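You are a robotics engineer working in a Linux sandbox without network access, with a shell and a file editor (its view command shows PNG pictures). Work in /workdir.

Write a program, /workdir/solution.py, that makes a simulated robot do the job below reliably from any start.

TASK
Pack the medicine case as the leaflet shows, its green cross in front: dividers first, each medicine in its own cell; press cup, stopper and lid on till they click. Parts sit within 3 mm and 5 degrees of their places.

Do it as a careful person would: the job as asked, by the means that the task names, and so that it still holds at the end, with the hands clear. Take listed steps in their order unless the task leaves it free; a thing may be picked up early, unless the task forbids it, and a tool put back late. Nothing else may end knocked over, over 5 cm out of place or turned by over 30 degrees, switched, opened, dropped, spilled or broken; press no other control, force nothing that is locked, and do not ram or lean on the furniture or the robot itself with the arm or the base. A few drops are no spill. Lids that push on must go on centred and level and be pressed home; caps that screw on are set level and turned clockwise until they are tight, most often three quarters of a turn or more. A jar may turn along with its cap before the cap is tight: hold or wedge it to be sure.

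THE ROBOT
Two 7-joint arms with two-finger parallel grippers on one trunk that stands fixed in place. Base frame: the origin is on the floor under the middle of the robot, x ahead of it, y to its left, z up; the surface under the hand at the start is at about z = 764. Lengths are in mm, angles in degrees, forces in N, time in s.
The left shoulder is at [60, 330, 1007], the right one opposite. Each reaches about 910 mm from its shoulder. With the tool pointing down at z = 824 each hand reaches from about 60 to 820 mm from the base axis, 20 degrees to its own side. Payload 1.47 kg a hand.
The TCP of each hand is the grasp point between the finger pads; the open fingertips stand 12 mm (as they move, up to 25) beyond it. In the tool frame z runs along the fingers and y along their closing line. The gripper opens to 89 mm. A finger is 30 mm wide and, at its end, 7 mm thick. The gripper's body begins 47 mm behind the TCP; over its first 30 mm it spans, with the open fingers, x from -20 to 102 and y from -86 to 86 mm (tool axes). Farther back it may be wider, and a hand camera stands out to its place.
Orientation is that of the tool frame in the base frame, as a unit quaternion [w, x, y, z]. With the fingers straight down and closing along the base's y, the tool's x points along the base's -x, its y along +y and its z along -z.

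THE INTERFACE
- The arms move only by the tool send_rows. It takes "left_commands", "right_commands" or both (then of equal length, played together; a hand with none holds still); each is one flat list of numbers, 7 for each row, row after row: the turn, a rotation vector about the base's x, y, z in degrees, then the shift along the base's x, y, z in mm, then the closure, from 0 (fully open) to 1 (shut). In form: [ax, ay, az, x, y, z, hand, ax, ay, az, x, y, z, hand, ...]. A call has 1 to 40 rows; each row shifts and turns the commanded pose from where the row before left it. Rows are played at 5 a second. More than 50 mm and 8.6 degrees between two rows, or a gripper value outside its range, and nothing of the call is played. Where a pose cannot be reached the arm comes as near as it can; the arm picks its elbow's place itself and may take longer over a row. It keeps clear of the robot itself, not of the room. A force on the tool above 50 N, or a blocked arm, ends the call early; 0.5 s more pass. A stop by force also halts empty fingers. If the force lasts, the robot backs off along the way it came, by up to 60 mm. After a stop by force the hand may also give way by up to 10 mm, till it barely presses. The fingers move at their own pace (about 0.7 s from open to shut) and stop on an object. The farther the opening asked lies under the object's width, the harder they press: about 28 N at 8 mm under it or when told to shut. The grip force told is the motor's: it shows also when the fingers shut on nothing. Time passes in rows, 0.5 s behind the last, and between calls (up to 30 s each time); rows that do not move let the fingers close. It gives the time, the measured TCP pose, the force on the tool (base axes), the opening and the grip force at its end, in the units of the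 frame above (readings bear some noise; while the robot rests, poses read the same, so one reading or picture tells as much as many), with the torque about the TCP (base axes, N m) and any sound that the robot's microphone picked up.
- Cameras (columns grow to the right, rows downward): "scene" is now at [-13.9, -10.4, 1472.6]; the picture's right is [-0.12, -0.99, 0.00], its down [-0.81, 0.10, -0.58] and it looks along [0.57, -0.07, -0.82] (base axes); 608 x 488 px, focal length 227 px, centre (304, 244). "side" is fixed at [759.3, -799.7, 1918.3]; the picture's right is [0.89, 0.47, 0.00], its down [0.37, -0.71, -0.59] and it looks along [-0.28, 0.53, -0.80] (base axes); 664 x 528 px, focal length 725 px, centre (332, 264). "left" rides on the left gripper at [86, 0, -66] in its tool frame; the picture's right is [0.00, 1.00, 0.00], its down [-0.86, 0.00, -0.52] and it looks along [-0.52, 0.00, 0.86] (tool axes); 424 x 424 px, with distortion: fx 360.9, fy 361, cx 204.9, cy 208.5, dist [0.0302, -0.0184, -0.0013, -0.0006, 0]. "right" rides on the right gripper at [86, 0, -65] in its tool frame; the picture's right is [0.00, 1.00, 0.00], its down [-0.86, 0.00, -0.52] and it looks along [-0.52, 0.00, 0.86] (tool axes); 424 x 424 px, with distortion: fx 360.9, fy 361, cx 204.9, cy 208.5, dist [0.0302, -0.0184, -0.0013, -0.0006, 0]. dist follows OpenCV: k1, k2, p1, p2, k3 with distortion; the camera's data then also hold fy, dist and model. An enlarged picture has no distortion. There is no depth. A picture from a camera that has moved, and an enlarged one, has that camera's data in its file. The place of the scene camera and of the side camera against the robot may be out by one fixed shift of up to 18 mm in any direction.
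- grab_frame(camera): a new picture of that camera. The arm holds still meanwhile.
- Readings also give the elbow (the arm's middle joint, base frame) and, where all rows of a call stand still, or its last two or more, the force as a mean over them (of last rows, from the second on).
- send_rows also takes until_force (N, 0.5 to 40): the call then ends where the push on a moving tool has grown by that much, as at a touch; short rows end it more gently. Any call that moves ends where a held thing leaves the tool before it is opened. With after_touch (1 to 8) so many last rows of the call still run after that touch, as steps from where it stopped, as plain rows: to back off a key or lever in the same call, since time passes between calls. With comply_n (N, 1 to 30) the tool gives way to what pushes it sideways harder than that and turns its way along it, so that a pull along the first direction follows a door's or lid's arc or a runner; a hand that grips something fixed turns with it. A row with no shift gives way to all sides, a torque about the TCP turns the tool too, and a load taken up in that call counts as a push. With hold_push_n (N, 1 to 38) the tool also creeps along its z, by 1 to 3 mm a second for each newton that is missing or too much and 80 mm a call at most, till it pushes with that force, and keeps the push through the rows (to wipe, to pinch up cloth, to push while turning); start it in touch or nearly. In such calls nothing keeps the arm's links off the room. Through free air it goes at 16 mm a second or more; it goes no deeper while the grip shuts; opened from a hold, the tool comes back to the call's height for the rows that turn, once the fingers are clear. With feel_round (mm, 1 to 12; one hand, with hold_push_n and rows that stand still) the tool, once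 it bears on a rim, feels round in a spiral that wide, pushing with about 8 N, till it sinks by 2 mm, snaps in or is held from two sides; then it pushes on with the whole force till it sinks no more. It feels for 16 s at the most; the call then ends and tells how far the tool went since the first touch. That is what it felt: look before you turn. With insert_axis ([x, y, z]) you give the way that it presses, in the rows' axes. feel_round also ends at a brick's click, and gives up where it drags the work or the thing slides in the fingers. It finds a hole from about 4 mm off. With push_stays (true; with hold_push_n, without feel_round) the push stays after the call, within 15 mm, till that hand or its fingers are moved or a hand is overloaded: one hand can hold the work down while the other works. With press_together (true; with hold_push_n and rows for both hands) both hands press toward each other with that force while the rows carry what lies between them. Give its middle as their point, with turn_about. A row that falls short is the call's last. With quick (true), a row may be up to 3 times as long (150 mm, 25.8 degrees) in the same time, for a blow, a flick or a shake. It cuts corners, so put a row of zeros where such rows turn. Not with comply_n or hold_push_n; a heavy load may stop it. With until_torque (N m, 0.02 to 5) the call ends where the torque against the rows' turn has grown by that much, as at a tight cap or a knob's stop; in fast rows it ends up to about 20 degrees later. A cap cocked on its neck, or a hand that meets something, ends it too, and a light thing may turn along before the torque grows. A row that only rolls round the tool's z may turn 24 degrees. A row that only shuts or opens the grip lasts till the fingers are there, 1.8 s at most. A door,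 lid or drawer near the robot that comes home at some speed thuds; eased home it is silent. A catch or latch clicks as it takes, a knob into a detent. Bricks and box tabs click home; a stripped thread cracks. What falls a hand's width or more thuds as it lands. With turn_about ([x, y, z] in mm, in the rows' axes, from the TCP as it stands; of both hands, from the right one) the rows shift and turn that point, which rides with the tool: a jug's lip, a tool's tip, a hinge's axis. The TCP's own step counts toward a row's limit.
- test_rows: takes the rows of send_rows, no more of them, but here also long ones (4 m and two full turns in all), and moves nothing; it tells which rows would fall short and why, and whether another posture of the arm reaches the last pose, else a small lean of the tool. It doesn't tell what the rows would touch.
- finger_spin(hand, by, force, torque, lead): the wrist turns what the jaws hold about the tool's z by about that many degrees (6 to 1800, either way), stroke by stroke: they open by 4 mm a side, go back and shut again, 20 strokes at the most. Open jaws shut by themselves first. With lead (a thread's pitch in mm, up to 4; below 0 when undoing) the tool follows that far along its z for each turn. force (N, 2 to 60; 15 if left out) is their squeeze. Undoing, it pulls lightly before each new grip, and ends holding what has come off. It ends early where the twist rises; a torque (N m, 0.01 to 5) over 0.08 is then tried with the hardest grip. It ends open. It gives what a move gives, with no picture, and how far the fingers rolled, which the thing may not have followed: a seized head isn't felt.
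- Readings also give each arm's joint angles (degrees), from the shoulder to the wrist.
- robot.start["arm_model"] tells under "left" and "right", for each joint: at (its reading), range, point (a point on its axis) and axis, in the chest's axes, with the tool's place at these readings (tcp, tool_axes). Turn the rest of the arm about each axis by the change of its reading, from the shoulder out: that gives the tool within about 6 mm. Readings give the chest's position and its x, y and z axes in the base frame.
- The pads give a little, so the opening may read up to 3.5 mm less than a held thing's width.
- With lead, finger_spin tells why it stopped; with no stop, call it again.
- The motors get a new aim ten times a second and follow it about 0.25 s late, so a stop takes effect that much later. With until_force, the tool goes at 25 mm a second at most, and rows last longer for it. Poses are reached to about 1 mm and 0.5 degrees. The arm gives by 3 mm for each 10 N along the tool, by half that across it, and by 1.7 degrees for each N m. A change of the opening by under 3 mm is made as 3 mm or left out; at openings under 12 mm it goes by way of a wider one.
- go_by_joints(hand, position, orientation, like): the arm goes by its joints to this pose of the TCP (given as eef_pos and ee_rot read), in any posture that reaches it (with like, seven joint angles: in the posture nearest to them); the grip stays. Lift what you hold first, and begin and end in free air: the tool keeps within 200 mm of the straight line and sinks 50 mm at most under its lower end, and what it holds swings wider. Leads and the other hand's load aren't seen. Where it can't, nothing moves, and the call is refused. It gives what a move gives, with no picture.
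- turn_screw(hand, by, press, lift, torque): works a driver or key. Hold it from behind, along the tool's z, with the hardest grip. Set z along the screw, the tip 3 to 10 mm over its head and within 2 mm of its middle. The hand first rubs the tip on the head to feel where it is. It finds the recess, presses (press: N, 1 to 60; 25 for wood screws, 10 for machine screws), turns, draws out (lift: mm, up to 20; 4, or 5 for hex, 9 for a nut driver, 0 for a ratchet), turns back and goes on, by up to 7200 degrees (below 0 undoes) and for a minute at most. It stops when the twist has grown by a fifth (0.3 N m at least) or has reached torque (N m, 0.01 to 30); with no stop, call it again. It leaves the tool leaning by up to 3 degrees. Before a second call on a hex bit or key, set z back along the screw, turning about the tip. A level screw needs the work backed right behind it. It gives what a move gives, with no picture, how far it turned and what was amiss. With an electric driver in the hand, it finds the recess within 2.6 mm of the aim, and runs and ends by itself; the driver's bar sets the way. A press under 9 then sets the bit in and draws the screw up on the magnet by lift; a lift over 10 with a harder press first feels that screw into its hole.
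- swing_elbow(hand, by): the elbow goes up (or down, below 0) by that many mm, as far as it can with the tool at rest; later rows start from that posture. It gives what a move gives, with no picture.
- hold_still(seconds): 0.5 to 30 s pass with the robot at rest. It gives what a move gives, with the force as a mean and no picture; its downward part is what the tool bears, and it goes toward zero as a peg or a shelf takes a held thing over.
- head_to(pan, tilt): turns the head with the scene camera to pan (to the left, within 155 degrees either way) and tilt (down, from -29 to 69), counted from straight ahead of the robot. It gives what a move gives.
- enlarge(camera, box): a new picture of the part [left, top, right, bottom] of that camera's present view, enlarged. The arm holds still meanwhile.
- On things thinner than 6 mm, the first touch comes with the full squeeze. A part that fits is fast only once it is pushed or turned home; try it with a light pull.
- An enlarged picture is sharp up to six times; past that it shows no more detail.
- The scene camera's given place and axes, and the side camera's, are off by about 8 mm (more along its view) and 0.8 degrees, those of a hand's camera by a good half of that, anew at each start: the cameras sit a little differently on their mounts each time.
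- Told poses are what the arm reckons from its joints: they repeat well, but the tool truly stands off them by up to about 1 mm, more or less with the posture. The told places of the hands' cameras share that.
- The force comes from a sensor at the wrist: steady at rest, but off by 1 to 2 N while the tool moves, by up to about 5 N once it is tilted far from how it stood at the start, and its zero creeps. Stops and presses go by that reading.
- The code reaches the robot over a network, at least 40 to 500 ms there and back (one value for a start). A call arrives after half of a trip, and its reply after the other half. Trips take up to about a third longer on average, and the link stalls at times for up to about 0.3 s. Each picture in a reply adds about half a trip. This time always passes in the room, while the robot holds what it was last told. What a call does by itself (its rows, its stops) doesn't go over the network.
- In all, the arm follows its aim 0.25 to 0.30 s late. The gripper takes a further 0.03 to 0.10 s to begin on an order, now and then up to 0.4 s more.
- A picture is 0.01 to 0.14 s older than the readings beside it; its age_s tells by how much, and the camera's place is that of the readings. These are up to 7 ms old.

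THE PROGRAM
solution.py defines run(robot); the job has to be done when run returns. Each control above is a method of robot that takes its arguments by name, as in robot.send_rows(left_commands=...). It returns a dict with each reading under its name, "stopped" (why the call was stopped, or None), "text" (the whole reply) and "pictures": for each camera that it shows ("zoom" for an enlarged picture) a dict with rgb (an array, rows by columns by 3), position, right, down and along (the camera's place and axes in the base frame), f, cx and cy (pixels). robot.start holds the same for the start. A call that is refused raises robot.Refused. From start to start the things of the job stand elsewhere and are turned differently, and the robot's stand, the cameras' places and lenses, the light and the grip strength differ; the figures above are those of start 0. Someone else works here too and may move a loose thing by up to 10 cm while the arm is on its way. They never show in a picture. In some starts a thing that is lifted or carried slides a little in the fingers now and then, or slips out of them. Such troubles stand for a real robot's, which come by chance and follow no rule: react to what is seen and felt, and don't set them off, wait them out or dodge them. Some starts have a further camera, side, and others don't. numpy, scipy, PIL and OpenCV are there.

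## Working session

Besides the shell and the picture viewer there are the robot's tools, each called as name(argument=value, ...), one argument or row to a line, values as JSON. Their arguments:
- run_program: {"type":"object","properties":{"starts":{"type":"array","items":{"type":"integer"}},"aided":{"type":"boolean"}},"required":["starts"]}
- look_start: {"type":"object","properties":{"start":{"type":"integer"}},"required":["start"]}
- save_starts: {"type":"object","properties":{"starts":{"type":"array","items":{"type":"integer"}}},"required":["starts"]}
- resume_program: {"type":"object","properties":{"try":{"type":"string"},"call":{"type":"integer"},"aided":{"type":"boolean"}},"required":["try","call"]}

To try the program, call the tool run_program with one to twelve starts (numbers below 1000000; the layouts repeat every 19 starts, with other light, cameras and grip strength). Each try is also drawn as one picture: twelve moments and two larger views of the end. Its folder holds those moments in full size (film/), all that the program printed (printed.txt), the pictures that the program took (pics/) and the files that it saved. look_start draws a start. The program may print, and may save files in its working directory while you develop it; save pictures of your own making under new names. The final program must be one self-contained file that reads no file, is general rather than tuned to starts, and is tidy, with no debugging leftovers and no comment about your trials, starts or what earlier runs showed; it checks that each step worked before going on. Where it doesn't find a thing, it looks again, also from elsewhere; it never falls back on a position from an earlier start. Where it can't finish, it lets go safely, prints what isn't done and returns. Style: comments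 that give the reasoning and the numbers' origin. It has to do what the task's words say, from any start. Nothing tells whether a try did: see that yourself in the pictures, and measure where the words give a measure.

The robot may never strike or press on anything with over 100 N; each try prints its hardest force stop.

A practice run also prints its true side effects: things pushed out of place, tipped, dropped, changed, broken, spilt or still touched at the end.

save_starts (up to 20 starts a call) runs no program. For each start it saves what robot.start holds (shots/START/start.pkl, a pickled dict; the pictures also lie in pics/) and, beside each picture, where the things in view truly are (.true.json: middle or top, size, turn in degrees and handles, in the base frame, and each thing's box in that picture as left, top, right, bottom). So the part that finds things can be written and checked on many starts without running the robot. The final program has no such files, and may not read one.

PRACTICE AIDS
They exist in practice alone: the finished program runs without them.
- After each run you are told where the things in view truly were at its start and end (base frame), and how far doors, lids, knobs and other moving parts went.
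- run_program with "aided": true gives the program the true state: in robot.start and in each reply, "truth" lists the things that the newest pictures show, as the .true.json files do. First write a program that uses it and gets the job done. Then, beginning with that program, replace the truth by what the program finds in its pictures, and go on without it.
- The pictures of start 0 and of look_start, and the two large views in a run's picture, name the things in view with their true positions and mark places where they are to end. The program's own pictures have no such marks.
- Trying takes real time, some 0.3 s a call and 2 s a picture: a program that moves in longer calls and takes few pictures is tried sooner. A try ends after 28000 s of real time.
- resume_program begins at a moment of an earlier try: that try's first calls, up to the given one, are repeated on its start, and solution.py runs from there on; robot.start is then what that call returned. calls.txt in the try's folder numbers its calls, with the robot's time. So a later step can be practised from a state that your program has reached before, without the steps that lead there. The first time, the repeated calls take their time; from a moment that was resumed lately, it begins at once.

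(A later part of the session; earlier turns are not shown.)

```bash
cd /workdir && cat src/e_parts.py src/f_find.py
```

```text
# -------------------------------------------------------------------------------- the parts
# All sizes were measured in the hand cameras' pictures. The case's frame has its origin under the
# middle of its foot, x away from the green cross and y to the left, as the leaflet shows it.

FLOOR, RIM = 4.0, 40.0              # heights in the case
ROW, PITCH = 27.25, 50.75           # the cells' middles: x is +-ROW, and PITCH apart along y
BOARD_STEP = 8.0                    # the case stands on a board this thick, on the table
RACK = 12.0                         # the dividers stand in racks this high

# The table and the board with the blocks that hold the case's corners, in the case's frame.
GROUND = Shape(box(3000, 3000, (-500, -BOARD_STEP)), box((-110, 220), 840, (-BOARD_STEP, 0)),
               box(134, 228, (0, 12)))
CASE = Shape(box(112, 206, (0.7, 4.7), "white"), *frame(112, 206, 3, (4.7, RIM), "white"), spacing=4)
CROSS = box((-56.1, -56), 16, (12, 28)).surface(2)
LEAFLET = Shape(Solid([(x, y, z) for x, z in ((-96.5, 0), (55, 262), (96.5, 0)) for y in (-210, 210)],
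                      "white"), spacing=8)
HANDLE = Shape(bevelled(12, 79, (74, 84), 1.2, "teal"), box(12, (-39, -31), (58.4, 75), "teal"),
               box(12, (31, 39), (58.4, 75), "teal"))
LID = Shape(*HANDLE.solids, *frame(120, 213.6, 3.2, (0, 11.3), "teal"), box(112, 206, (8, 58.4)),
            spacing=4)
LONG_DIVIDER = Shape(
    plate((-96.5, 0), (96.5, 0), (99.5, 3), (99.5, 17), (-99.5, 17), (-99.5, 3)),
    *[plate((a, 17), (b, 17), (b, 34), (a, 34))
      for a, b in ((-99.5, -52.75), (-48.75, -2), (2, 48.75), (52.75, 99.5))], spacing=3)
SHORT_DIVIDER = Shape(
    plate((-52.5, 17), (52.5, 17), (52.5, 34), (-52.5, 34)),
    *[plate((2 * s, 0), (49.5 * s, 0), (52.5 * s, 3), (52.5 * s, 17), (2 * s, 17)) for s in (-1, 1)])


def bottle(colour, radius, shoulder, cap_radius, neck, height, cap_colour=None):
    body = lathe(colour, (radius - 2, 0), (radius, 2), *shoulder, (cap_radius, neck))
    cap = lathe(cap_colour or colour, (cap_radius, neck), (cap_radius, height - 1.5),
                (cap_radius - 1.5, height))
    return Shape(body, cap)


# A way to hold a part: the point between the pads and the tool's axes, in the part's frame; the
# width there; how far the fingertips reach past that point (below 0: they go on by feel, down to
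# what the part lies on); how far under the width to close (9 mm gives the full 28 N, card and thin
# plastic get half); how far the tool may be swung about its closing line; and a cost.
Hold = collections.namedtuple("Hold", "point axes width bite squeeze swing cost")


class Part:
    """A thing to pack. `pose` is where it was last measured, None while that isn't known.

    `kind` tells its symmetry and how it can rest; `marker` is the piece of it that has its colour,
    and `label` how far white counts as its own. `sign` is a colour and some points that have it,
    which they would not if the part were turned over. `goal` is its place in the case's frame, or
    in that of the part `base`, and `entry` how far above that place it first can touch anything.
    """

    def __init__(self, name, kind, colour, shape, holds, goal, entry=RIM - FLOOR, clicks=False,
                 base=None, marker=None, label=0.75, sign=None):
        self.name, self.kind, self.colour, self.shape, self.holds = name, kind, colour, shape, holds
        self.goal, self.entry, self.clicks, self.base = goal, entry, clicks, base
        self.marker, self.label, self.sign = marker or shape, label, sign
        step = 15 if kind == "round" else 180
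        self.symmetries = np.array([pose(R=turn(Z, yaw)) for yaw in range(0, 360, step)])
        self.pose = self.last_seen = None
        self.ruled_out = []
        self.packed = self.clicked = self.pressed = False

    @property
    def thing(self):
        return self.shape, self.pose

    def grips(self):
        """Each hold with the tool's poses, in the part's frame, at which only the pads touch."""
        grips = []
        for hold in self.holds:
            for swing in range(-hold.swing, hold.swing + 1, 10):
                R = hold.axes @ turn(Y, swing)
                grip = pose(hold.point + R[:, 2] * (hold.bite - fingertip(hold.width)), R)
                fingers = apply(grip, gripper(round(hold.width + 1))[2])
                if clearance(fingers, [(self.shape, np.eye(4))], 1) > 0:
                    grips.append((hold, grip))
        return grips

    def join(self, cap):
        """With the cap clicked on the two are one part, which is known and taken by the cap."""
        below = [Solid(s.points, s.colour) for s in self.shape.solids if s.low[2] < cap.goal[2, 3] - 1]
        self.marker = Shape(*[Solid(apply(cap.goal, s.points), s.colour) for s in cap.shape.solids])
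        self.shape, self.colour, self.label = Shape(*below, *self.marker.solids), cap.colour, 0
        self.holds = [hold._replace(point=apply(cap.goal, hold.point)) for hold in cap.holds[:1]]
        self.__dict__.pop("grips", None)
        self.packed, cap.packed, cap.pose = False, True, None


def leaflet_steps():
    """The parts in the leaflet's order."""
    def cell(row, column):
        return pose([row * ROW, (1.5 - column) * PITCH, FLOOR])

    def round_part(name, shape, holds, goal, **more):
        holds = [Hold(Z * z, pointing_down(0), width, bite, squeeze, 180, cost)
                 for cost, (z, width, bite, squeeze) in enumerate(holds)]
        return Part(name, "round", shape.solids[0].colour, shape, holds, goal, **more)

    def carton(name, colour, goal):
        holds = [Hold(Z * z, pointing_down(yaw), width, 9, 4, 180, cost)
                 for cost, z in enumerate((55, 44, 14)) for width, yaw in ((31, 0), (42, 90))]
        # The white band on the wide faces runs from 23.5 to 45 mm: not quite in the middle.
        below_band = np.array([(x, y, 21.2) for x in range(-16, 17, 2) for y in (-15.8, 15.8)])
        return Part(name, "carton", colour, Shape(box(42, 31, (0, 64), colour)), holds, goal,
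                    sign=(colour, below_band))

    def divider(name, shape, offsets, end, goal):
        """Held by its faces; if it lies flat, by its edges near one `end`, to be handed over."""
        holds = [Hold(np.array([0, y, 25.5]), pointing_down(90), 3, 8.5, 9, 40, 0) for y in offsets]
        holds += [Hold(np.array([0, y, 17]), np.array([s * Y, s * Z, X]).T, 34, -1.5, 5, 0, 4)
                  for y in (-end, end) for s in (-1, 1)]
        return Part(name, "divider", "teal", shape, holds, goal, label=0)

    tube = round_part("tablet tube", Shape(Pipe(lathe("orange", (16.7, 0), (18, 1.4), (18, 58)), 15.8, 1)),
                      [(49, 36, 9, 4.5), (38, 36, 9, 4.5), (12, 36, 9, 4.5)], cell(1, 2))
    syrup = round_part("syrup", bottle("brown", 20, [(20, 48)], 11.6, 56.5, 74, "white"),
                       [(66, 23.2, 7, 9), (40, 40, 8, 9), (12, 40, 8, 9)], cell(1, 0))
    stopper = round_part("stopper", Shape(lathe("white", (13.5, 0), (15.5, 3), (15.5, 8)),
                                          lathe("white", (18, 8), (18, 18.5), (16.5, 20))),
                         [(14.5, 36, 5, 9), (17.5, 36, 5, 9), (9, 36, 6, 9)],
                         pose(Z * 50), entry=8, clicks=True, base=tube)
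    # To turn it over from upside down, the pads' corners have to reach its rim from the plug's end.
    stopper.holds.append(Hold(Z * 1, pointing_down(0, -125), 36, 7.5, 9, 10, 3))
    return [
        divider("long divider", LONG_DIVIDER, [0], 76, pose([0, 0, FLOOR])),
        # A short divider is held beside its middle, where it has to come down on the long one.
        *[divider(f"short divider {k + 1}", SHORT_DIVIDER, [-26.5, 26.5], 33,
                  pose([0, (k - 1) * PITCH, FLOOR], turn(Z, 90))) for k in range(3)],
        carton("plasters", "red", cell(1, 3)),
        tube,
        round_part("gauze", Shape(lathe("white", (16, 0), (18, 2), (18, 60), (16, 62))),
                   [(52, 36, 9, 4.5), (40, 36, 9, 4.5), (12, 36, 9, 4.5)], cell(1, 1),
                   sign=("blue", lathe(None, (18.4, 40.9), (18.4, 41.1)).points)),      # label's stripe
        syrup,
        stopper,
        round_part("cup", Shape(Pipe(lathe("pink", (15.1, 0), (14.65, 19.5)), 13.5, -1)),
                   [(14, 29.6, 5, 4.5), (17.5, 29.5, 5, 4.5), (2.5, 30.1, 5, 4.5)],
                   pose(Z * 57.2), entry=17, clicks=True, base=syrup, label=0),
        round_part("balm", bottle("green", 20, [(20, 36.5), (19.2, 41.2)], 15, 46, 60),
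                   [(54, 30, 6, 9), (32, 40, 8, 9), (10, 40, 8, 9)], cell(-1, 3)),
        round_part("lotion", bottle("purple", 20, [(20, 50)], 11.4, 58, 76),
                   [(68, 22.8, 7, 9), (41, 40, 8, 9), (12, 40, 8, 9)], cell(-1, 2)),
        carton("saline", "yellow", cell(-1, 1)),
        round_part("eye drops", bottle("blue", 17.5, [(17.5, 40)], 8.9, 47.5, 66),
                   [(58, 17.8, 7, 9), (34, 35, 8, 9), (12, 35, 8, 9)], cell(-1, 0)),
        Part("lid", "lid", "teal", LID, [Hold(Z * 79, pointing_down(90), 12, 9, 9, 30, 0),
                                         Hold(Z * 78, pointing_down(0), 79, 8, 9, 30, 2)],
             pose(Z * (RIM - 8)), entry=8, clicks=True, marker=HANDLE, label=0)]


# ---------------------------------------------------------------------------- finding parts

class Patch:
    """The piece of a view round a point, coarsely sampled, as evidence for or against a part."""

    def __init__(self, view, part, near, reach, others):
        self.view, self.marker, self.near = view, part.marker, near
        self.grain = max(part.marker.radius / 40, 1.25)         # mm a pixel
        self.margin = math.ceil(reach / self.grain)
        self.inner = math.ceil((1.2 * part.marker.radius + 5) / self.grain)
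        self.step, self.origin = self.grain * view.pixels_per_mm(near), view.project(near)
        steps = np.arange(-self.inner - self.margin, self.inner + self.margin + 1) * self.step
        pixels = self.origin + np.dstack(np.meshgrid(steps, steps))
        depth = view.f / view.pixels_per_mm(near)
        coarse = pixels[::2, ::2]
        points = apply(view.pose, np.dstack([(coarse - view.centre) / view.f,
                                             np.ones(coarse.shape[:2])]).reshape(-1, 3) * depth)
        behind = hidden(view.eye, points, list(others) + view.grippers, -1).reshape(coarse.shape[:2])
        behind = behind.repeat(2, 0).repeat(2, 1)[:len(steps), :len(steps)]
        self.seen = (view.contains(pixels) & ~behind).astype(np.float32)
        self.colour = sample(view.mask(part.colour), pixels) * self.seen
        self.own = np.maximum(self.colour, part.label * sample(view.mask("white"), pixels) * self.seen)

    def contrast(self, R, shifts):
        """For the marker turned by R and shifted from `near`: colour inside less colour round it.

        Returned with the share of the marker that is in sight, as the weight of this view.
        """
        inside = np.zeros((2 * self.inner + 1,) * 2, np.uint8)
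        paint(inside, lambda p: (self.view.project(p) - self.origin) / self.step + self.inner,
              self.marker, pose(self.near - R @ self.marker.middle, R))
        ring = cv2.dilate(inside, np.ones((3, 3), np.uint8), iterations=round(4 / self.grain)) - inside
        at = np.rint((self.view.project(self.near + shifts) - self.origin) / self.step).astype(int)
        u, v = np.clip(at + self.margin, 0, 2 * self.margin).T

        def mean(image, where):
            return cv2.matchTemplate(image, where / np.float32(max(where.sum(), 1)), cv2.TM_CCORR)[v, u]

        # White counts as a label only beside enough of the part's own colour.
        own = np.minimum(mean(self.own, inside), 2.5 * mean(self.colour, inside))
        seen = mean(self.seen, inside)
        return own - mean(self.colour, ring) * seen, seen


def contrast(patches, R, shifts):
    colour, seen = np.array([patch.contrast(R, shifts) for patch in patches]).sum(0)
    return colour / (seen + 0.1 + 0.03 * len(patches)), seen


def rest_turns(part, closely):
    """The turns in which a part may be found: standing, lying, and from close by also leaning."""
    def about_z(R, step, whole=360):
        return [turn(Z, yaw) @ R for yaw in range(0, whole, step)]

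    if part.kind == "lid":
        return about_z(np.eye(3), 6, 180)
    if part.kind == "divider":
        leaning = [turn(X, pitch) @ turn(Y, roll) for pitch in (-24, -11, 0, 11, 24)
                   for roll in (-66, -44, -22, 22, 44, 66, 90)]
        return [R for rest in [np.eye(3), turn(Y, 90)] + leaning * closely for R in about_z(rest, 6, 180)]
    if part.kind == "carton":
        turns = [R for side in (np.eye(3), turn(X, 90), turn(Y, 90)) for R in about_z(side, 18, 180)]
        leaning = [turn(axis, 18) for axis in (X, Y, -X, -Y)]
        return turns + [R @ standing for R in leaning * closely for standing in turns[:10]]
    turns = [np.eye(3)] + about_z(turn(X, 90), 30)
    leaning = [R for tilt in (15, 30, 50, 70, 110) for R in about_z(turn(X, tilt), 30)]
    return turns + [turn(X, 180)] + leaning * closely


Sighting = collections.namedtuple("Sighting", "pose edges colour seen")


def judge(part, T, views, others):
    """How well the pictures bear out this pose.

    `edges` is the mean edge strength, `colour` the contrast (both about 0.7 where the part truly
    is, under 0.4 elsewhere), and `seen` the share of the part in sight, summed over the views.
    """
    worth = [t.nearest_edges(0.4)[1] for t in (Traces(v, part.shape, T, others, 1) for v in views)
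             if t.count > 5]
    middle = apply(T, part.marker.middle)
    patches = [Patch(v, part, middle, 1, others) for v in views if v.contains(v.project(middle), -99)]
    if not worth or not patches:
        return Sighting(T, 0.0, 0.0, 0.0)
    colour, seen = contrast(patches, T[:3, :3], np.zeros((1, 3)))
    return Sighting(T, float(np.concatenate(worth).mean()), float(colour[0]), float(seen[0]))


def merit(sighting):
    return sighting.edges + 0.7 * sighting.colour


def guesses(part, near, reach, views, others, levels, closely):
    """Poses near a point that match the colour's outline, best first, each with its contrast."""
    views = [view for view in views if view.contains(view.project(near), -15)]
    patches = [Patch(view, part, near, 1.3 * reach + 12, others) for view in views]
    steps = np.arange(-reach, reach + 1, 2.5)
    grid = np.array(list(itertools.product(steps, steps, levels)))
    found = []
    for R in rest_turns(part, closely) if views else []:
        middle = R @ part.marker.middle
        shifts = grid + Z * (middle[2] - (part.shape.points @ R[2]).min() - near[2])
        scores = contrast(patches, R, shifts)[0]
        found.append((scores.max(), pose(near + shifts[scores.argmax()] - middle, R)))
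    return sorted(found, key=lambda item: -item[0])


def blobs(part, view, known, level):
    """Where things of the part's colour and about its size are, outside the known things."""
    mask = (view.mask(part.colour) > 0.5) & (view.silhouette(list(known) + view.grippers) == 0)
    mask = cv2.morphologyEx(mask.astype(np.uint8), cv2.MORPH_OPEN, np.ones((2, 2), np.uint8))
    mask = cv2.morphologyEx(mask, cv2.MORPH_CLOSE, np.ones((3, 3), np.uint8))
    _, _, stats, centres = cv2.connectedComponentsWithStats(mask)
    points = view.on_level(centres[1:], level)
    sizes = np.sort(np.ptp(part.marker.points, axis=0))
    return [p for p, area in zip(points, stats[1:, cv2.CC_STAT_AREA])
            if 0.3 * sizes[0] * sizes[1] < area / view.pixels_per_mm(p) ** 2 < 2.5 * sizes[1] * sizes[2]]


def tilt(T):
    return angle_between(T[:3, 2], Z)


def turn_between(part, A, B):
    """The angle between two poses of a part, leaving out what its symmetry hides."""
    if part.kind == "round":
        return angle_between(A[:3, 2], B[:3, 2])
    return min(np.linalg.norm(turn_vector(A[:3, :3] @ turn(Z, yaw) @ B[:3, :3].T)) for yaw in (0, 180))


def gap_between(part, A, B):
    return np.linalg.norm(apply(A, part.shape.middle) - apply(B, part.shape.middle))


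def best_fit(part, starts, views, others):
    """Fits the first few starts that differ, and returns the best Sighting.

    A part that seems to stand nearly straight is also fitted standing quite straight, and that
    likelier pose is preferred: on squat white parts a wrong tilt can fit almost as well.
    """
    tried, found = [], []
    yaw = {"round": 0, "carton": 9}.get(part.kind, 4)
    for T in starts:
        if len(tried) < 5 and all(turn_between(part, T, t) > 12 or gap_between(part, T, t) > 5
                                  for t in tried):
            tried.append(T)
            lean = 2 if part.kind in ("divider", "lid") and tilt(T) < 5 else 9
            T = fit(part.shape, T, views, free(3, 3, lean, yaw if tilt(T) < 10 else 9), others)[0]
            found.append(judge(part, T, views, others))
    best = max(found, key=merit)
    for T in [s.pose for s in found if tilt(s.pose) < 16]:
        T = moved(part.shape, T, np.r_[0, 0, 0, unit(np.cross(T[:3, 2], Z)) * tilt(T)])
        straight = judge(part, fit(part.shape, T, views, free(3, 3, 0, yaw / 2), others)[0], views, others)
        if merit(straight) > merit(best) - 0.035 * (tilt(best.pose) > 0.01):
            best = straight
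    return best


def right_way_up(part, T, views, others):
    """T, or T turned over. The outline hardly tells: it takes slots, a mouth or a printed sign."""
    def evidence(T):
        traces = [Traces(view, part.shape, T, others, 1) for view in views]
        # Summed, not averaged: a pose that accounts for one more edge is the better one.
        total = sum((t.nearest_edges(0.4)[1] - 0.35).sum() for t in traces if t.count > 5) / 200
        if part.sign:
            colour, points = part.sign[0], apply(T, part.sign[1])
            shown = np.concatenate([
                sample(v.mask(colour), v.project(points)[None])[0]
                [~hidden(v.eye, points, [(part.shape, T), *others, *v.grippers], 0)] for v in views])
            total = shown.sum() / (len(shown) + 5)
        return total + 0.02 * T[:3, 2] @ part.pose[:3, 2]

    over = moved(part.shape, T, np.r_[0, 0, 0, 180 * T[:3, 0]])
    return max(T, fit(part.shape, over, views, free(1.5, 1.5, 1, 0), others)[0], key=evidence)


def overlaps(part, T, others):
    """Whether most of the part would be where something else is: then that is what was seen."""
    points = apply(T, part.shape.surface)
    return np.mean(np.min([s.distance(apply(inverse(at), points)) for s, at in others], axis=0) < 2.5) > 0.6
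```

```bash
cd /workdir && cat src/g_cell.py src/z_harness.py
```

```text
# ----------------------------------------------------------------- getting about and looking

TABLE = 764.0               # as the task tells; only the first look for the case counts on it
CLEAR = 15.0                # what free travel keeps from everything
LINK_RADIUS = 58.0

# Other people's things stand round the work: the hands keep out of there (base frame).
CLUTTER = Shape(box(3000, (680, 1500), (0, 1100)), box(3000, (-1500, -680), (0, 1100)),
                box((930, 1500), 3000, (0, 1100)))

# Spots to look down on, in the case's frame: first the board, and farther out if a part is missing.
SURVEY = [(30, 270), (130, 60), (-30, -200), (170, -220), (170, -410), (-30, -420)]
WIDER = [(0, 0), (-140, -100), (-140, -330), (290, -300), (70, -540), (-120, 250), (200, 330), (40, 480)]


def case_in(view, level, starts=()):
    """The case's pose in one view, and how well it fits: a pale oblong with dark wood round it."""
    grain, yaws = 3.0, range(-90, 90, 6)
    xs, ys = np.meshgrid(np.arange(250, 900, grain), np.arange(-450, 450, grain), indexing="ij")
    pixels = view.project(np.dstack([xs, ys, np.full(xs.shape, level + RIM)]))
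    pale = sample(view.rgb.min(2), pixels) * view.contains(pixels)
    offsets, scores, starts = np.dstack(np.mgrid[-48:49, -48:49]) * grain, [], list(starts)
    for yaw in yaws:
        beyond = (np.abs(offsets @ turn(Z, yaw)[:2, :2]) - CASE.points.max(0)[:2]).max(2)
        inside, ring = beyond < 0, (beyond > 6) & (beyond < 30)
        scores.append(cv2.filter2D(pale, -1, np.float32(inside / inside.sum() - ring / ring.sum())))
    scores = np.array(scores)
    for _ in range(3):      # the leaflet and the robot's shoulders are pale as well
        k, i, j = np.unravel_index(scores.argmax(), scores.shape)
        scores[:, np.hypot(xs - xs[i, j], ys - ys[i, j]) < 90] = 0
        starts += [pose([xs[i, j], ys[i, j], level], turn(Z, yaws[k] + more)) for more in (-4, 4)]
    rough = [fit(CASE, T, [view], free(14, 14, 1, 5))[0] for T in starts]
    return max((fit(CASE, T, [view], free(2, 3, 1, 1)) for T in rough), key=lambda item: item[1])


class Workcell:
    """What is known of the scene, and the means to move about in it and to look at it."""

    def __init__(self, robot):
        self.link = Link(robot)
        self.arms = [Arm(self.link, "left"), Arm(self.link, "right")]
        self.parts = leaflet_steps()
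        self.case = None        # its pose, with x pointing away from the robot
        self.front = None       # half a turn if the green cross is on its far wall, else none
        self.furniture = []

    def other(self, arm):
        return self.arms[arm is self.arms[0]]

    def arms_by_distance(self, point):
        return sorted(self.arms, key=lambda arm: np.linalg.norm(arm.shoulder - point))

    def things(self, *without):
        """All that is known to stand on the table."""
        without += tuple(arm.held for arm in self.arms)
        return ([(CASE, self.case)] + self.furniture
                + [part.thing for part in self.parts if part.pose is not None and part not in without])

    def obstacles(self, *without):
        return [(GROUND, self.case), (CLUTTER, np.eye(4))] + self.things(*without)

    # ---- travel

    def room(self, arm, T, joints, obstacles, opening=None, enough=CLEAR):
        """How near the arm at T comes to the obstacles; with its load, unless `opening` is given."""
        points = gripper(round(opening or arm.opening))[2]
        if arm.held and not opening:
            points = np.vstack([points, apply(arm.in_hand, arm.held.shape.surface)])
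        bones = arm.bones(joints)[1:4]
        along = np.vstack([np.linspace(a, b, n) for a, b, n in zip(bones, bones[1:], (9, 3))])
        enough = clearance(along, obstacles, enough + LINK_RADIUS) - LINK_RADIUS
        return clearance(apply(T, points), obstacles, enough)

    def clear_way(self, arm, keys, obstacles):
        """Poses through the keys, evenly in the joints (so always in reach); None if not clear."""
        postures = [arm.posture(T, margin=0) for T in keys]
        if any(joints is None for joints in postures):
            return None
        ends = [(keys[k], self.room(arm, keys[k], postures[k], obstacles)) for k in (0, -1)]
        way = []
        for A, B, a, b in zip(keys, keys[1:], postures, postures[1:]):
            step = difference(B, A)
            pace = 22 if arm.held else 35       # mm a row: a load is carried more gently
            count = math.ceil(max(np.linalg.norm(step[:3]) / pace, np.abs(b - a).max() / 7, 0.001))
            for k in range(1, count + 1):
                joints = a + (b - a) * k / count
                T = B if k == count else arm.forward(joints)[0]
                # Close to its ends the way can't have more room than they have.
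                need = min(room - 1.5 + 0.06 * np.linalg.norm(T[:3, 3] - end[:3, 3])
                           for end, room in ends)
                if self.room(arm, T, joints, obstacles) < min(need, CLEAR):
                    return None
                way.append(T)
        return way

    def routes(self, arm, goal):
        """Ways to the goal, as key poses: straight, then ever higher, then by the arm's own side."""
        def raised(T, height):
            T = shifted(T, Z * max(height - T[2, 3], 0))
            inward = unit((arm.shoulder - T[:3, 3]) * [1, 1, 0])
            return shifted(T, inward * 1.3 * max(arm.stretch(T) - LONGEST_REACH, 0))

        yield [arm.aim, goal]
        heights = self.case[2, 3] + np.array([105, 130, 155, 180, 205, 240, 310])
        for height in heights[0 if arm.held else 2:]:
            if height > min(arm.aim[2, 3], goal[2, 3]):
                yield [arm.aim, raised(arm.aim, height), raised(goal, height), goal]
        for height in heights[-3:]:
            hub = pose([380, arm.side * 280, height], pointing_down(0))
            yield [arm.aim, raised(arm.aim, height), hub, raised(goal, height), goal]

    def travel(self, arm, goal, may_park=True):
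        """Takes the arm to the goal through free air; parks the other arm if that is in the way."""
        other = self.other(arm)
        obstacles = self.obstacles() + [other.body()]
        joints = arm.posture(goal, margin=0)
        if joints is not None and self.room(arm, goal, joints, [other.body()]) >= CLEAR:
            for keys in self.routes(arm, goal):
                way = self.clear_way(arm, keys, obstacles)
                if way:
                    for first in range(0, len(way), 18):
                        arm.move(*way[first:first + 18])
                        arm.raise_elbow()
                    return
        if not may_park or np.allclose(other.aim, self.parked(other), atol=1):
            raise Trouble(f"there is no clear way for the {arm.name} arm")
        self.travel(other, self.parked(other), may_park=False)
        self.travel(arm, goal, may_park=False)

    @staticmethod
    def parked(arm):
        """High at the arm's own side, out of the head camera's view and the other arm's way."""
        return pose([330, arm.side * 470, 1090], pointing_down(arm.side * 20))

    # ---- pictures

    def picture(self, arm, zoom=1.0):
        """The middle of the hand camera's view; an enlarged picture comes without distortion."""
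        edge = round(212 * (1 - 1 / max(zoom, 1)))
        reply = self.link.call("enlarge", camera=arm.name, box=[edge, edge, 424 - edge, 424 - edge])
        grippers = [(gripper(round(a.opening))[a is not arm], a.pose) for a in self.arms]
        return View(reply["pictures"]["zoom"], arm.camera, grippers)

    def face(self, arm, points, distance, slant, cost=lambda sight: 0, screens=(), may_park=True):
        """Turns the arm's camera on the points from about `slant` degrees off the vertical.

        Of the poses in reach it takes the one that needs little motion, has few of the points
        behind the `screens`, and has a low `cost` for its line of sight.
        """
        middle, options = (points.min(0) + points.max(0)) / 2, []
        obstacles = self.obstacles() + [self.other(arm).body()] * (not may_park)
        for yaw, lean in itertools.product(range(0, 360, 15), range(-24, 70, 11)):
            R = pointing_down(yaw, lean)
            sight = R @ CAMERA_ALONG
            T = pose(middle - sight * distance - R @ CAMERA_AT, R)
            if arm.stretch(T) < LONGEST_REACH:
                step = difference(T, arm.aim)
                options.append((((angle_between(sight, -Z) - slant) / 18) ** 2 + cost(sight)
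                                + np.linalg.norm(step[:3]) / 500 + np.linalg.norm(step[3:]) / 200
                                + 4 * hidden(middle - sight * distance, points, screens, 0).mean(), T))
        tries = 0
        for _, T in sorted(options, key=lambda item: item[0]):
            joints = arm.posture(T)
            if joints is not None and self.room(arm, T, joints, obstacles, enough=30) >= 30:
                try:
                    return self.travel(arm, T, may_park)
                except Trouble:
                    tries += 1
                    if tries == 4:
                        break
        raise Trouble(f"the {arm.name} camera has no place to look from")

    def look_down_on(self, spot):
        """A wide view of a spot on the table, by the nearer hand."""
        point = np.r_[spot[:2], self.case[2, 3]]
        arm = self.arms_by_distance(point)[0]
        self.open_wide(arm)
        self.face(arm, point[None], 400, 10)
        return self.picture(arm)

    # ---- learning the scene

    def get_ready(self):
        """Parks the arms, finds the case and the leaflet, and calibrates the hand cameras."""
        for arm in self.arms:
            arm.open_to(FULL_OPENING)
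            arm.move(pose(self.parked(arm)[:3, 3], arm.aim[:3, :3]))
            arm.go_by_joints(self.parked(arm))
        head = self.find_case()
        self.find_leaflet(head)
        seen_by_head = self.case
        for arm in self.arms:
            self.case = self.calibrate_camera(arm)
            if arm is self.arms[0]:
                seen_by_left = self.case
        # Each arm is out by up to 1 mm in its own way. The right one's frame is taken as true.
        left = self.arms[0]
        left.camera.offset = self.case @ inverse(seen_by_left)
        left.aim = left.camera.offset @ left.aim
        head.camera.offset = self.case @ inverse(seen_by_head)
        self.find_leaflet(head)

    def find_case(self):
        """Finds the case roughly, with the head camera, and returns that view."""
        for pan, box_ in ((0, [130, 120, 480, 400]), (20, [100, 90, 510, 420]), (-20, [100, 90, 510, 420])):
            self.link.call("head_to", pan=pan, tilt=50)
            view = View(self.link.call("enlarge", camera="scene", box=box_)["pictures"]["zoom"],
                        Camera("scene"))
            T, edges = case_in(view, TABLE + BOARD_STEP)
            if edges > 0.45:
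                self.case = pose(T[:3, 3], turn(Z, heading(T[:3, 0])))
                view.camera.white, view.masks = self.white_in([view], [T]), {}
                return view
        raise Trouble("the case was not found")

    @staticmethod
    def white_in(views, poses):
        """The colour of the empty case's floor."""
        floor = Shape(box(60, 150, (4, 5)))
        return np.median(np.vstack([view.rgb[view.silhouette([(floor, T)]) > 0]
                                    for view, T in zip(views, poses)]), axis=0)

    def find_leaflet(self, view):
        """The leaflet's stand is the one tall thing near the parts; it faces the robot from behind."""
        starts = [pose(self.case[:3, 3] + [x, y, -BOARD_STEP])
                  for x in (330, 370, 410) for y in range(-90, 100, 45)]
        fits = [fit(LEAFLET, T, [view], free(24, 0, 0, 7)) for T in starts]
        T = max(fits, key=lambda item: item[1])[0]
        self.furniture = [(LEAFLET, fit(LEAFLET, T, [view], free(4, 2, 0.5, 2))[0])]

    def calibrate_camera(self, arm):
        """Calibrates a hand's camera on the empty case, and returns the case's pose as it sees it."""
        middle = apply(self.case, Z * 15)
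        ahead, views, poses = heading(middle - arm.shoulder), [], []
        for yaw, lean in ((140, 0), (75, 10), (0, 50), (0, 20), (-75, 15), (-140, 5)):
            for more in (0, 10, -10, 20, -20):
                R = pointing_down(ahead + arm.side * yaw, lean + more)
                T = pose(middle - R @ (CAMERA_ALONG * 300 + CAMERA_AT), R)
                joints = arm.posture(T)
                if joints is not None and self.room(arm, T, joints, self.obstacles(), enough=50) >= 50:
                    self.travel(arm, T)
                    view = self.picture(arm, 1.2 if views else 1)
                    T, edges = case_in(view, TABLE + BOARD_STEP, poses + [self.case])
                    self.note("calib", None, T[:3, 3], round(edges * 100))
                    if edges > 0.66:
                        views.append(view)
                        poses.append(T)
                        middle = apply(T, Z * 15)
                    break
        if len(views) < 3:
            raise Trouble(f"the {arm.name} camera could not be calibrated")
        arm.camera.white = self.white_in(views, poses)
        self.travel(arm, self.parked(arm))
        case = calibrate(CASE, views, poses)
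        self.front = max((pose(R=turn(Z, yaw)) for yaw in (0, 180)), key=lambda front: max(
            sample(v.mask("green"), v.project(apply(case @ front, CROSS))[None]).mean() for v in views))
        return case

    def follow_case(self, views, more=()):
        """The case has some 3 mm of play, which is also how thick its walls are: try all round."""
        others = self.things()[1:] + list(more)
        fits = [fit(CASE, shifted(self.case, by), views, free(2.5, 0.7, 0, 0.6), others)
                for by in (0 * X, 3 * X, -3 * X, 3 * Y, -3 * Y)]
        T, edges = max(fits, key=lambda item: item[1])
        if edges > 0.6:
            for part in self.parts:     # what is in it has come along
                if part.packed and part.pose is not None:
                    part.pose = T @ inverse(self.case) @ part.pose
            self.case = T

    # ---- finding the parts

    def in_case(self, point):
        return (np.abs(apply(inverse(self.case), point)[:2]) < CASE.points.max(0)[:2] + 14).all()

    def levels(self, point):
        """The heights at which something may rest there: on the table, the board, or other things."""
        heights = [-BOARD_STEP, -BOARD_STEP / 2, 0]
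        if self.in_case(point):
            heights = [FLOOR, 15, 26, 38, 48, 58, 68]
        elif clearance(np.array([[*point[:2], self.case[2, 3] + 6]]), self.furniture, 30) < 30:
            heights += [6, RACK]
        return self.case[2, 3] + np.array(heights)

    def take_stock(self, views, wanted=None):
        """Looks for the loose parts in these views: the missing ones, and any that has been moved.

        Known things are blanked out, so the order runs from the plainest to those that a piece of
        another part could pass for. For the `wanted` part, a faint likeness is worth a closer look.
        """
        loose = [p for p in self.parts if not p.packed and all(p is not a.held for a in self.arms)]
        for part in sorted(loose, key=lambda p: (p.colour == "white", -p.shape.radius)):
            others, least, reach = self.things(part), 0.45 if part is wanted else 0.68, np.inf
            if part.pose is not None:
                old = judge(part, part.pose, views, others)
                if old.seen > 0.9 and old.colour < 0.15 and old.edges < 0.35:
                    part.pose = None
                else:
                    least, reach = max(1.0, merit(old) + 0.1), 130      # things get moved by 100 mm
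            known = [t for t in self.things() if t[0] is not CASE or part.colour == "white"]
            spots, found = list(part.ruled_out), []
            for view in views:
                for near in blobs(part, view, known, self.case[2, 3] + 0.8 * part.marker.middle[2]):
                    if (all(np.linalg.norm((near - spot)[:2]) > 20 for spot in spots)
                            and (part.pose is None or np.linalg.norm(near - part.last_seen) < reach)
                            and CLUTTER.distance(near) > 0 and near[0] > 150):
                        spots.append(near)
                        found += guesses(part, near, 20, views, others, self.levels(near), False)[:1]
            starts = [T for score, T in sorted(found, key=lambda item: -item[0]) if score > 0.25]
            sightings = [best_fit(part, [T], views, others) for T in starts[:4]]
            # What only one view shows is less sure: pale patches pass for the white parts.
            best = max((s for s in sightings if not overlaps(part, s.pose, others)),
                       key=lambda s: merit(s) + 0.1 * min(s.seen, 2), default=None)
            if best and merit(best) > least:
                self.note("stock", part, best)
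                part.pose = best.pose
                part.last_seen = apply(best.pose, part.shape.middle)

    def survey(self):
        views = [self.look_down_on(apply(self.case, [*spot, 0])) for spot in SURVEY]
        self.take_stock(views)

    def search(self, part):
        """Looks for a missing part, from where it was last seen outward."""
        last = self.case[:3, 3] if part.last_seen is None else part.last_seen
        spots = [last] + [apply(self.case, [*spot, 0]) for spot in SURVEY + WIDER]
        views = []
        for spot in sorted(spots, key=lambda spot: np.linalg.norm((spot - last)[:2])):
            try:
                views.append(self.look_down_on(spot))
            except Trouble:
                continue
            self.take_stock(views[-3:], part)
            if part.pose is not None:
                return
        part.ruled_out = []
        raise Trouble(f"the {part.name} was not found")

    def look_round(self, points, distance, count, screens, cost=lambda sight: 0, zoom=1.0):
        """Views of the points from `count` different sides, by the nearer hand."""
        arm, views = self.arms_by_distance(points.mean(0))[0], []

        def costs(sight):
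            return cost(sight) + sum(max(0, 50 - angle_between(sight, v.pose[:3, 2])) for v in views) / 10

        self.open_wide(arm)
        for _ in range(count):
            self.face(arm, points, distance, 33, costs, screens)
            views.append(self.picture(arm, zoom))
        return views

    def measure(self, part):
        """Measures a part from two sides, close by. False if it isn't where it was thought to be."""
        def edge_on(sight):
            return (part.kind == "divider") * 6 * max(0, 0.35 - abs(sight @ part.pose[:3, 0]))

        near = apply(part.pose, part.marker.middle)
        views = self.look_round(apply(part.pose, part.shape.surface[::7]), 200 + 1.1 * part.shape.radius,
                                2, self.things(part), edge_on)
        if self.in_case(near):
            self.follow_case(views)
        others = self.things(part)
        best = best_fit(part, [part.pose], views, others)
        if merit(best) < 1.0 or tilt(best.pose) > 0.01:
            starts = guesses(part, near, 15, views, others, self.levels(near), True)
            best = best_fit(part, [best.pose] + [T for _, T in starts], views, others)
        there = (merit(best) > 0.72 and not overlaps(part, best.pose, others)
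                 and all(judge(part, best.pose, [v], others).edges > 0.3 for v in views))
        self.note("measure", part, best, there)
        if there:
            part.pose = right_way_up(part, best.pose, views, others)
            part.last_seen, part.ruled_out = apply(part.pose, part.shape.middle), []
            if tilt(part.pose) != tilt(best.pose): self.note("flipped", part, tilt(part.pose))
        else:
            part.pose = None
            part.ruled_out.append(near)
        self.take_stock(views)
        return there

    def open_wide(self, arm):
        """Opens the empty fingers out of the camera's view, higher up if there is no room here."""
        for rise in (0, 30, 60) * (arm.asked < FULL_OPENING - 1):
            T = shifted(arm.aim, Z * rise)
            joints = arm.posture(T, margin=0)
            if joints is not None and self.room(arm, T, joints, self.obstacles(), FULL_OPENING) > 8:
                if rise:
                    arm.move(T)
                return arm.open_to(FULL_OPENING)

    def locate(self, part):
        for _ in range(6):
            if part.pose is None:
                self.search(part)
            if self.measure(part):
                return
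        raise Trouble(f"the {part.name} could not be measured")

    def note(self, *what):
        pass


# ---- development harness: records every call for offline replay
import pickle as _pickle, time as _time, traceback as _tb
np.set_printoptions(precision=1, suppress=True, linewidth=200)
_run = run
_LOG = open('log.txt', 'w')
class _Rec:
    def __init__(s, robot):
        s.r = robot; s.Refused = robot.Refused; s.start = robot.start; s.log = []; s.tag = ''; s.snaps = []; s.truth = {}
    def __getattr__(s, name):
        def f(**kw):
            t0 = _time.time()
            try: rep = getattr(s.r, name)(**kw)
            except s.Refused as e:
                s.log.append(dict(call=name, kw=kw, refused=str(e), tag=s.tag)); raise
            keep = dict(rep); keep.pop('text', None)
            keep['pictures'] = {c: dict(p, rgb=cv2.imencode('.png', p['rgb'], [cv2.IMWRITE_PNG_COMPRESSION, 1])[1]) for c, p in rep.get('pictures', {}).items()}
            s.log.append(dict(call=name, kw=kw, reply=keep, tag=s.tag, wall=_time.time() - t0))
            if rep.get('stopped') and 'as much as' not in rep['stopped']: print('  [c%d stopped] %s' % (len(s.log), rep['stopped'][:90]), file=_LOG)
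            if rep.get('heard'): print('  [c%d heard] %s' % (len(s.log), rep['heard']), file=_LOG)
            return rep
        return f
def _fmt(x):
    if isinstance(x, Sighting): return 'at %s tilt %.1f e%.2f c%.2f s%.1f' % (x.pose[:3, 3], tilt(x.pose), x.edges, x.colour, x.seen)
    if isinstance(x, float): return '%.1f' % x
    return str(x)
def _note(self, what, part, *more):
    rec = self.link.robot; rec.tag = what + ' ' + (part.name if part else '')
    print('c%d t%.0f %s %s' % (len(rec.log), self.link.readings['t'], rec.tag, ' '.join(map(_fmt, more))), file=_LOG, flush=True)
    rec.snaps.append(dict(i=len(rec.log), tag=rec.tag, case=self.case, front=self.front, furniture=[(s.points, T) for s, T in self.furniture],
        parts={p.name: (p.pose, p.packed, p.clicked, p.last_seen, list(p.ruled_out)) for p in self.parts},
        arms=[(a.camera.seat, a.camera.offset, a.camera.white, a.aim, a.asked, a.held and a.held.name, a.hold and tuple(a.hold), a.in_hand) for a in self.arms]))
Workcell.note = _note
_print = print
def print(*a, **k):
    _print(*a, **k)
    if 'file' not in k: _print('>>', *a, file=_LOG, flush=True)
def run(robot):
    rec = _Rec(robot); t0 = _time.time()
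    try: _run(rec)
    except Exception: print(_tb.format_exc()[-900:])
    finally:
        _pickle.dump(dict(start=rec.start, log=rec.log, snaps=rec.snaps), open('rec.pkl', 'wb'))
        print('wall %.0f s, cpu %.0f s, %d calls, %d pictures' % (_time.time() - t0, _time.process_time(), len(rec.log), sum(len(e.get('reply', {}).get('pictures', {})) for e in rec.log)))
        _LOG.close()
```

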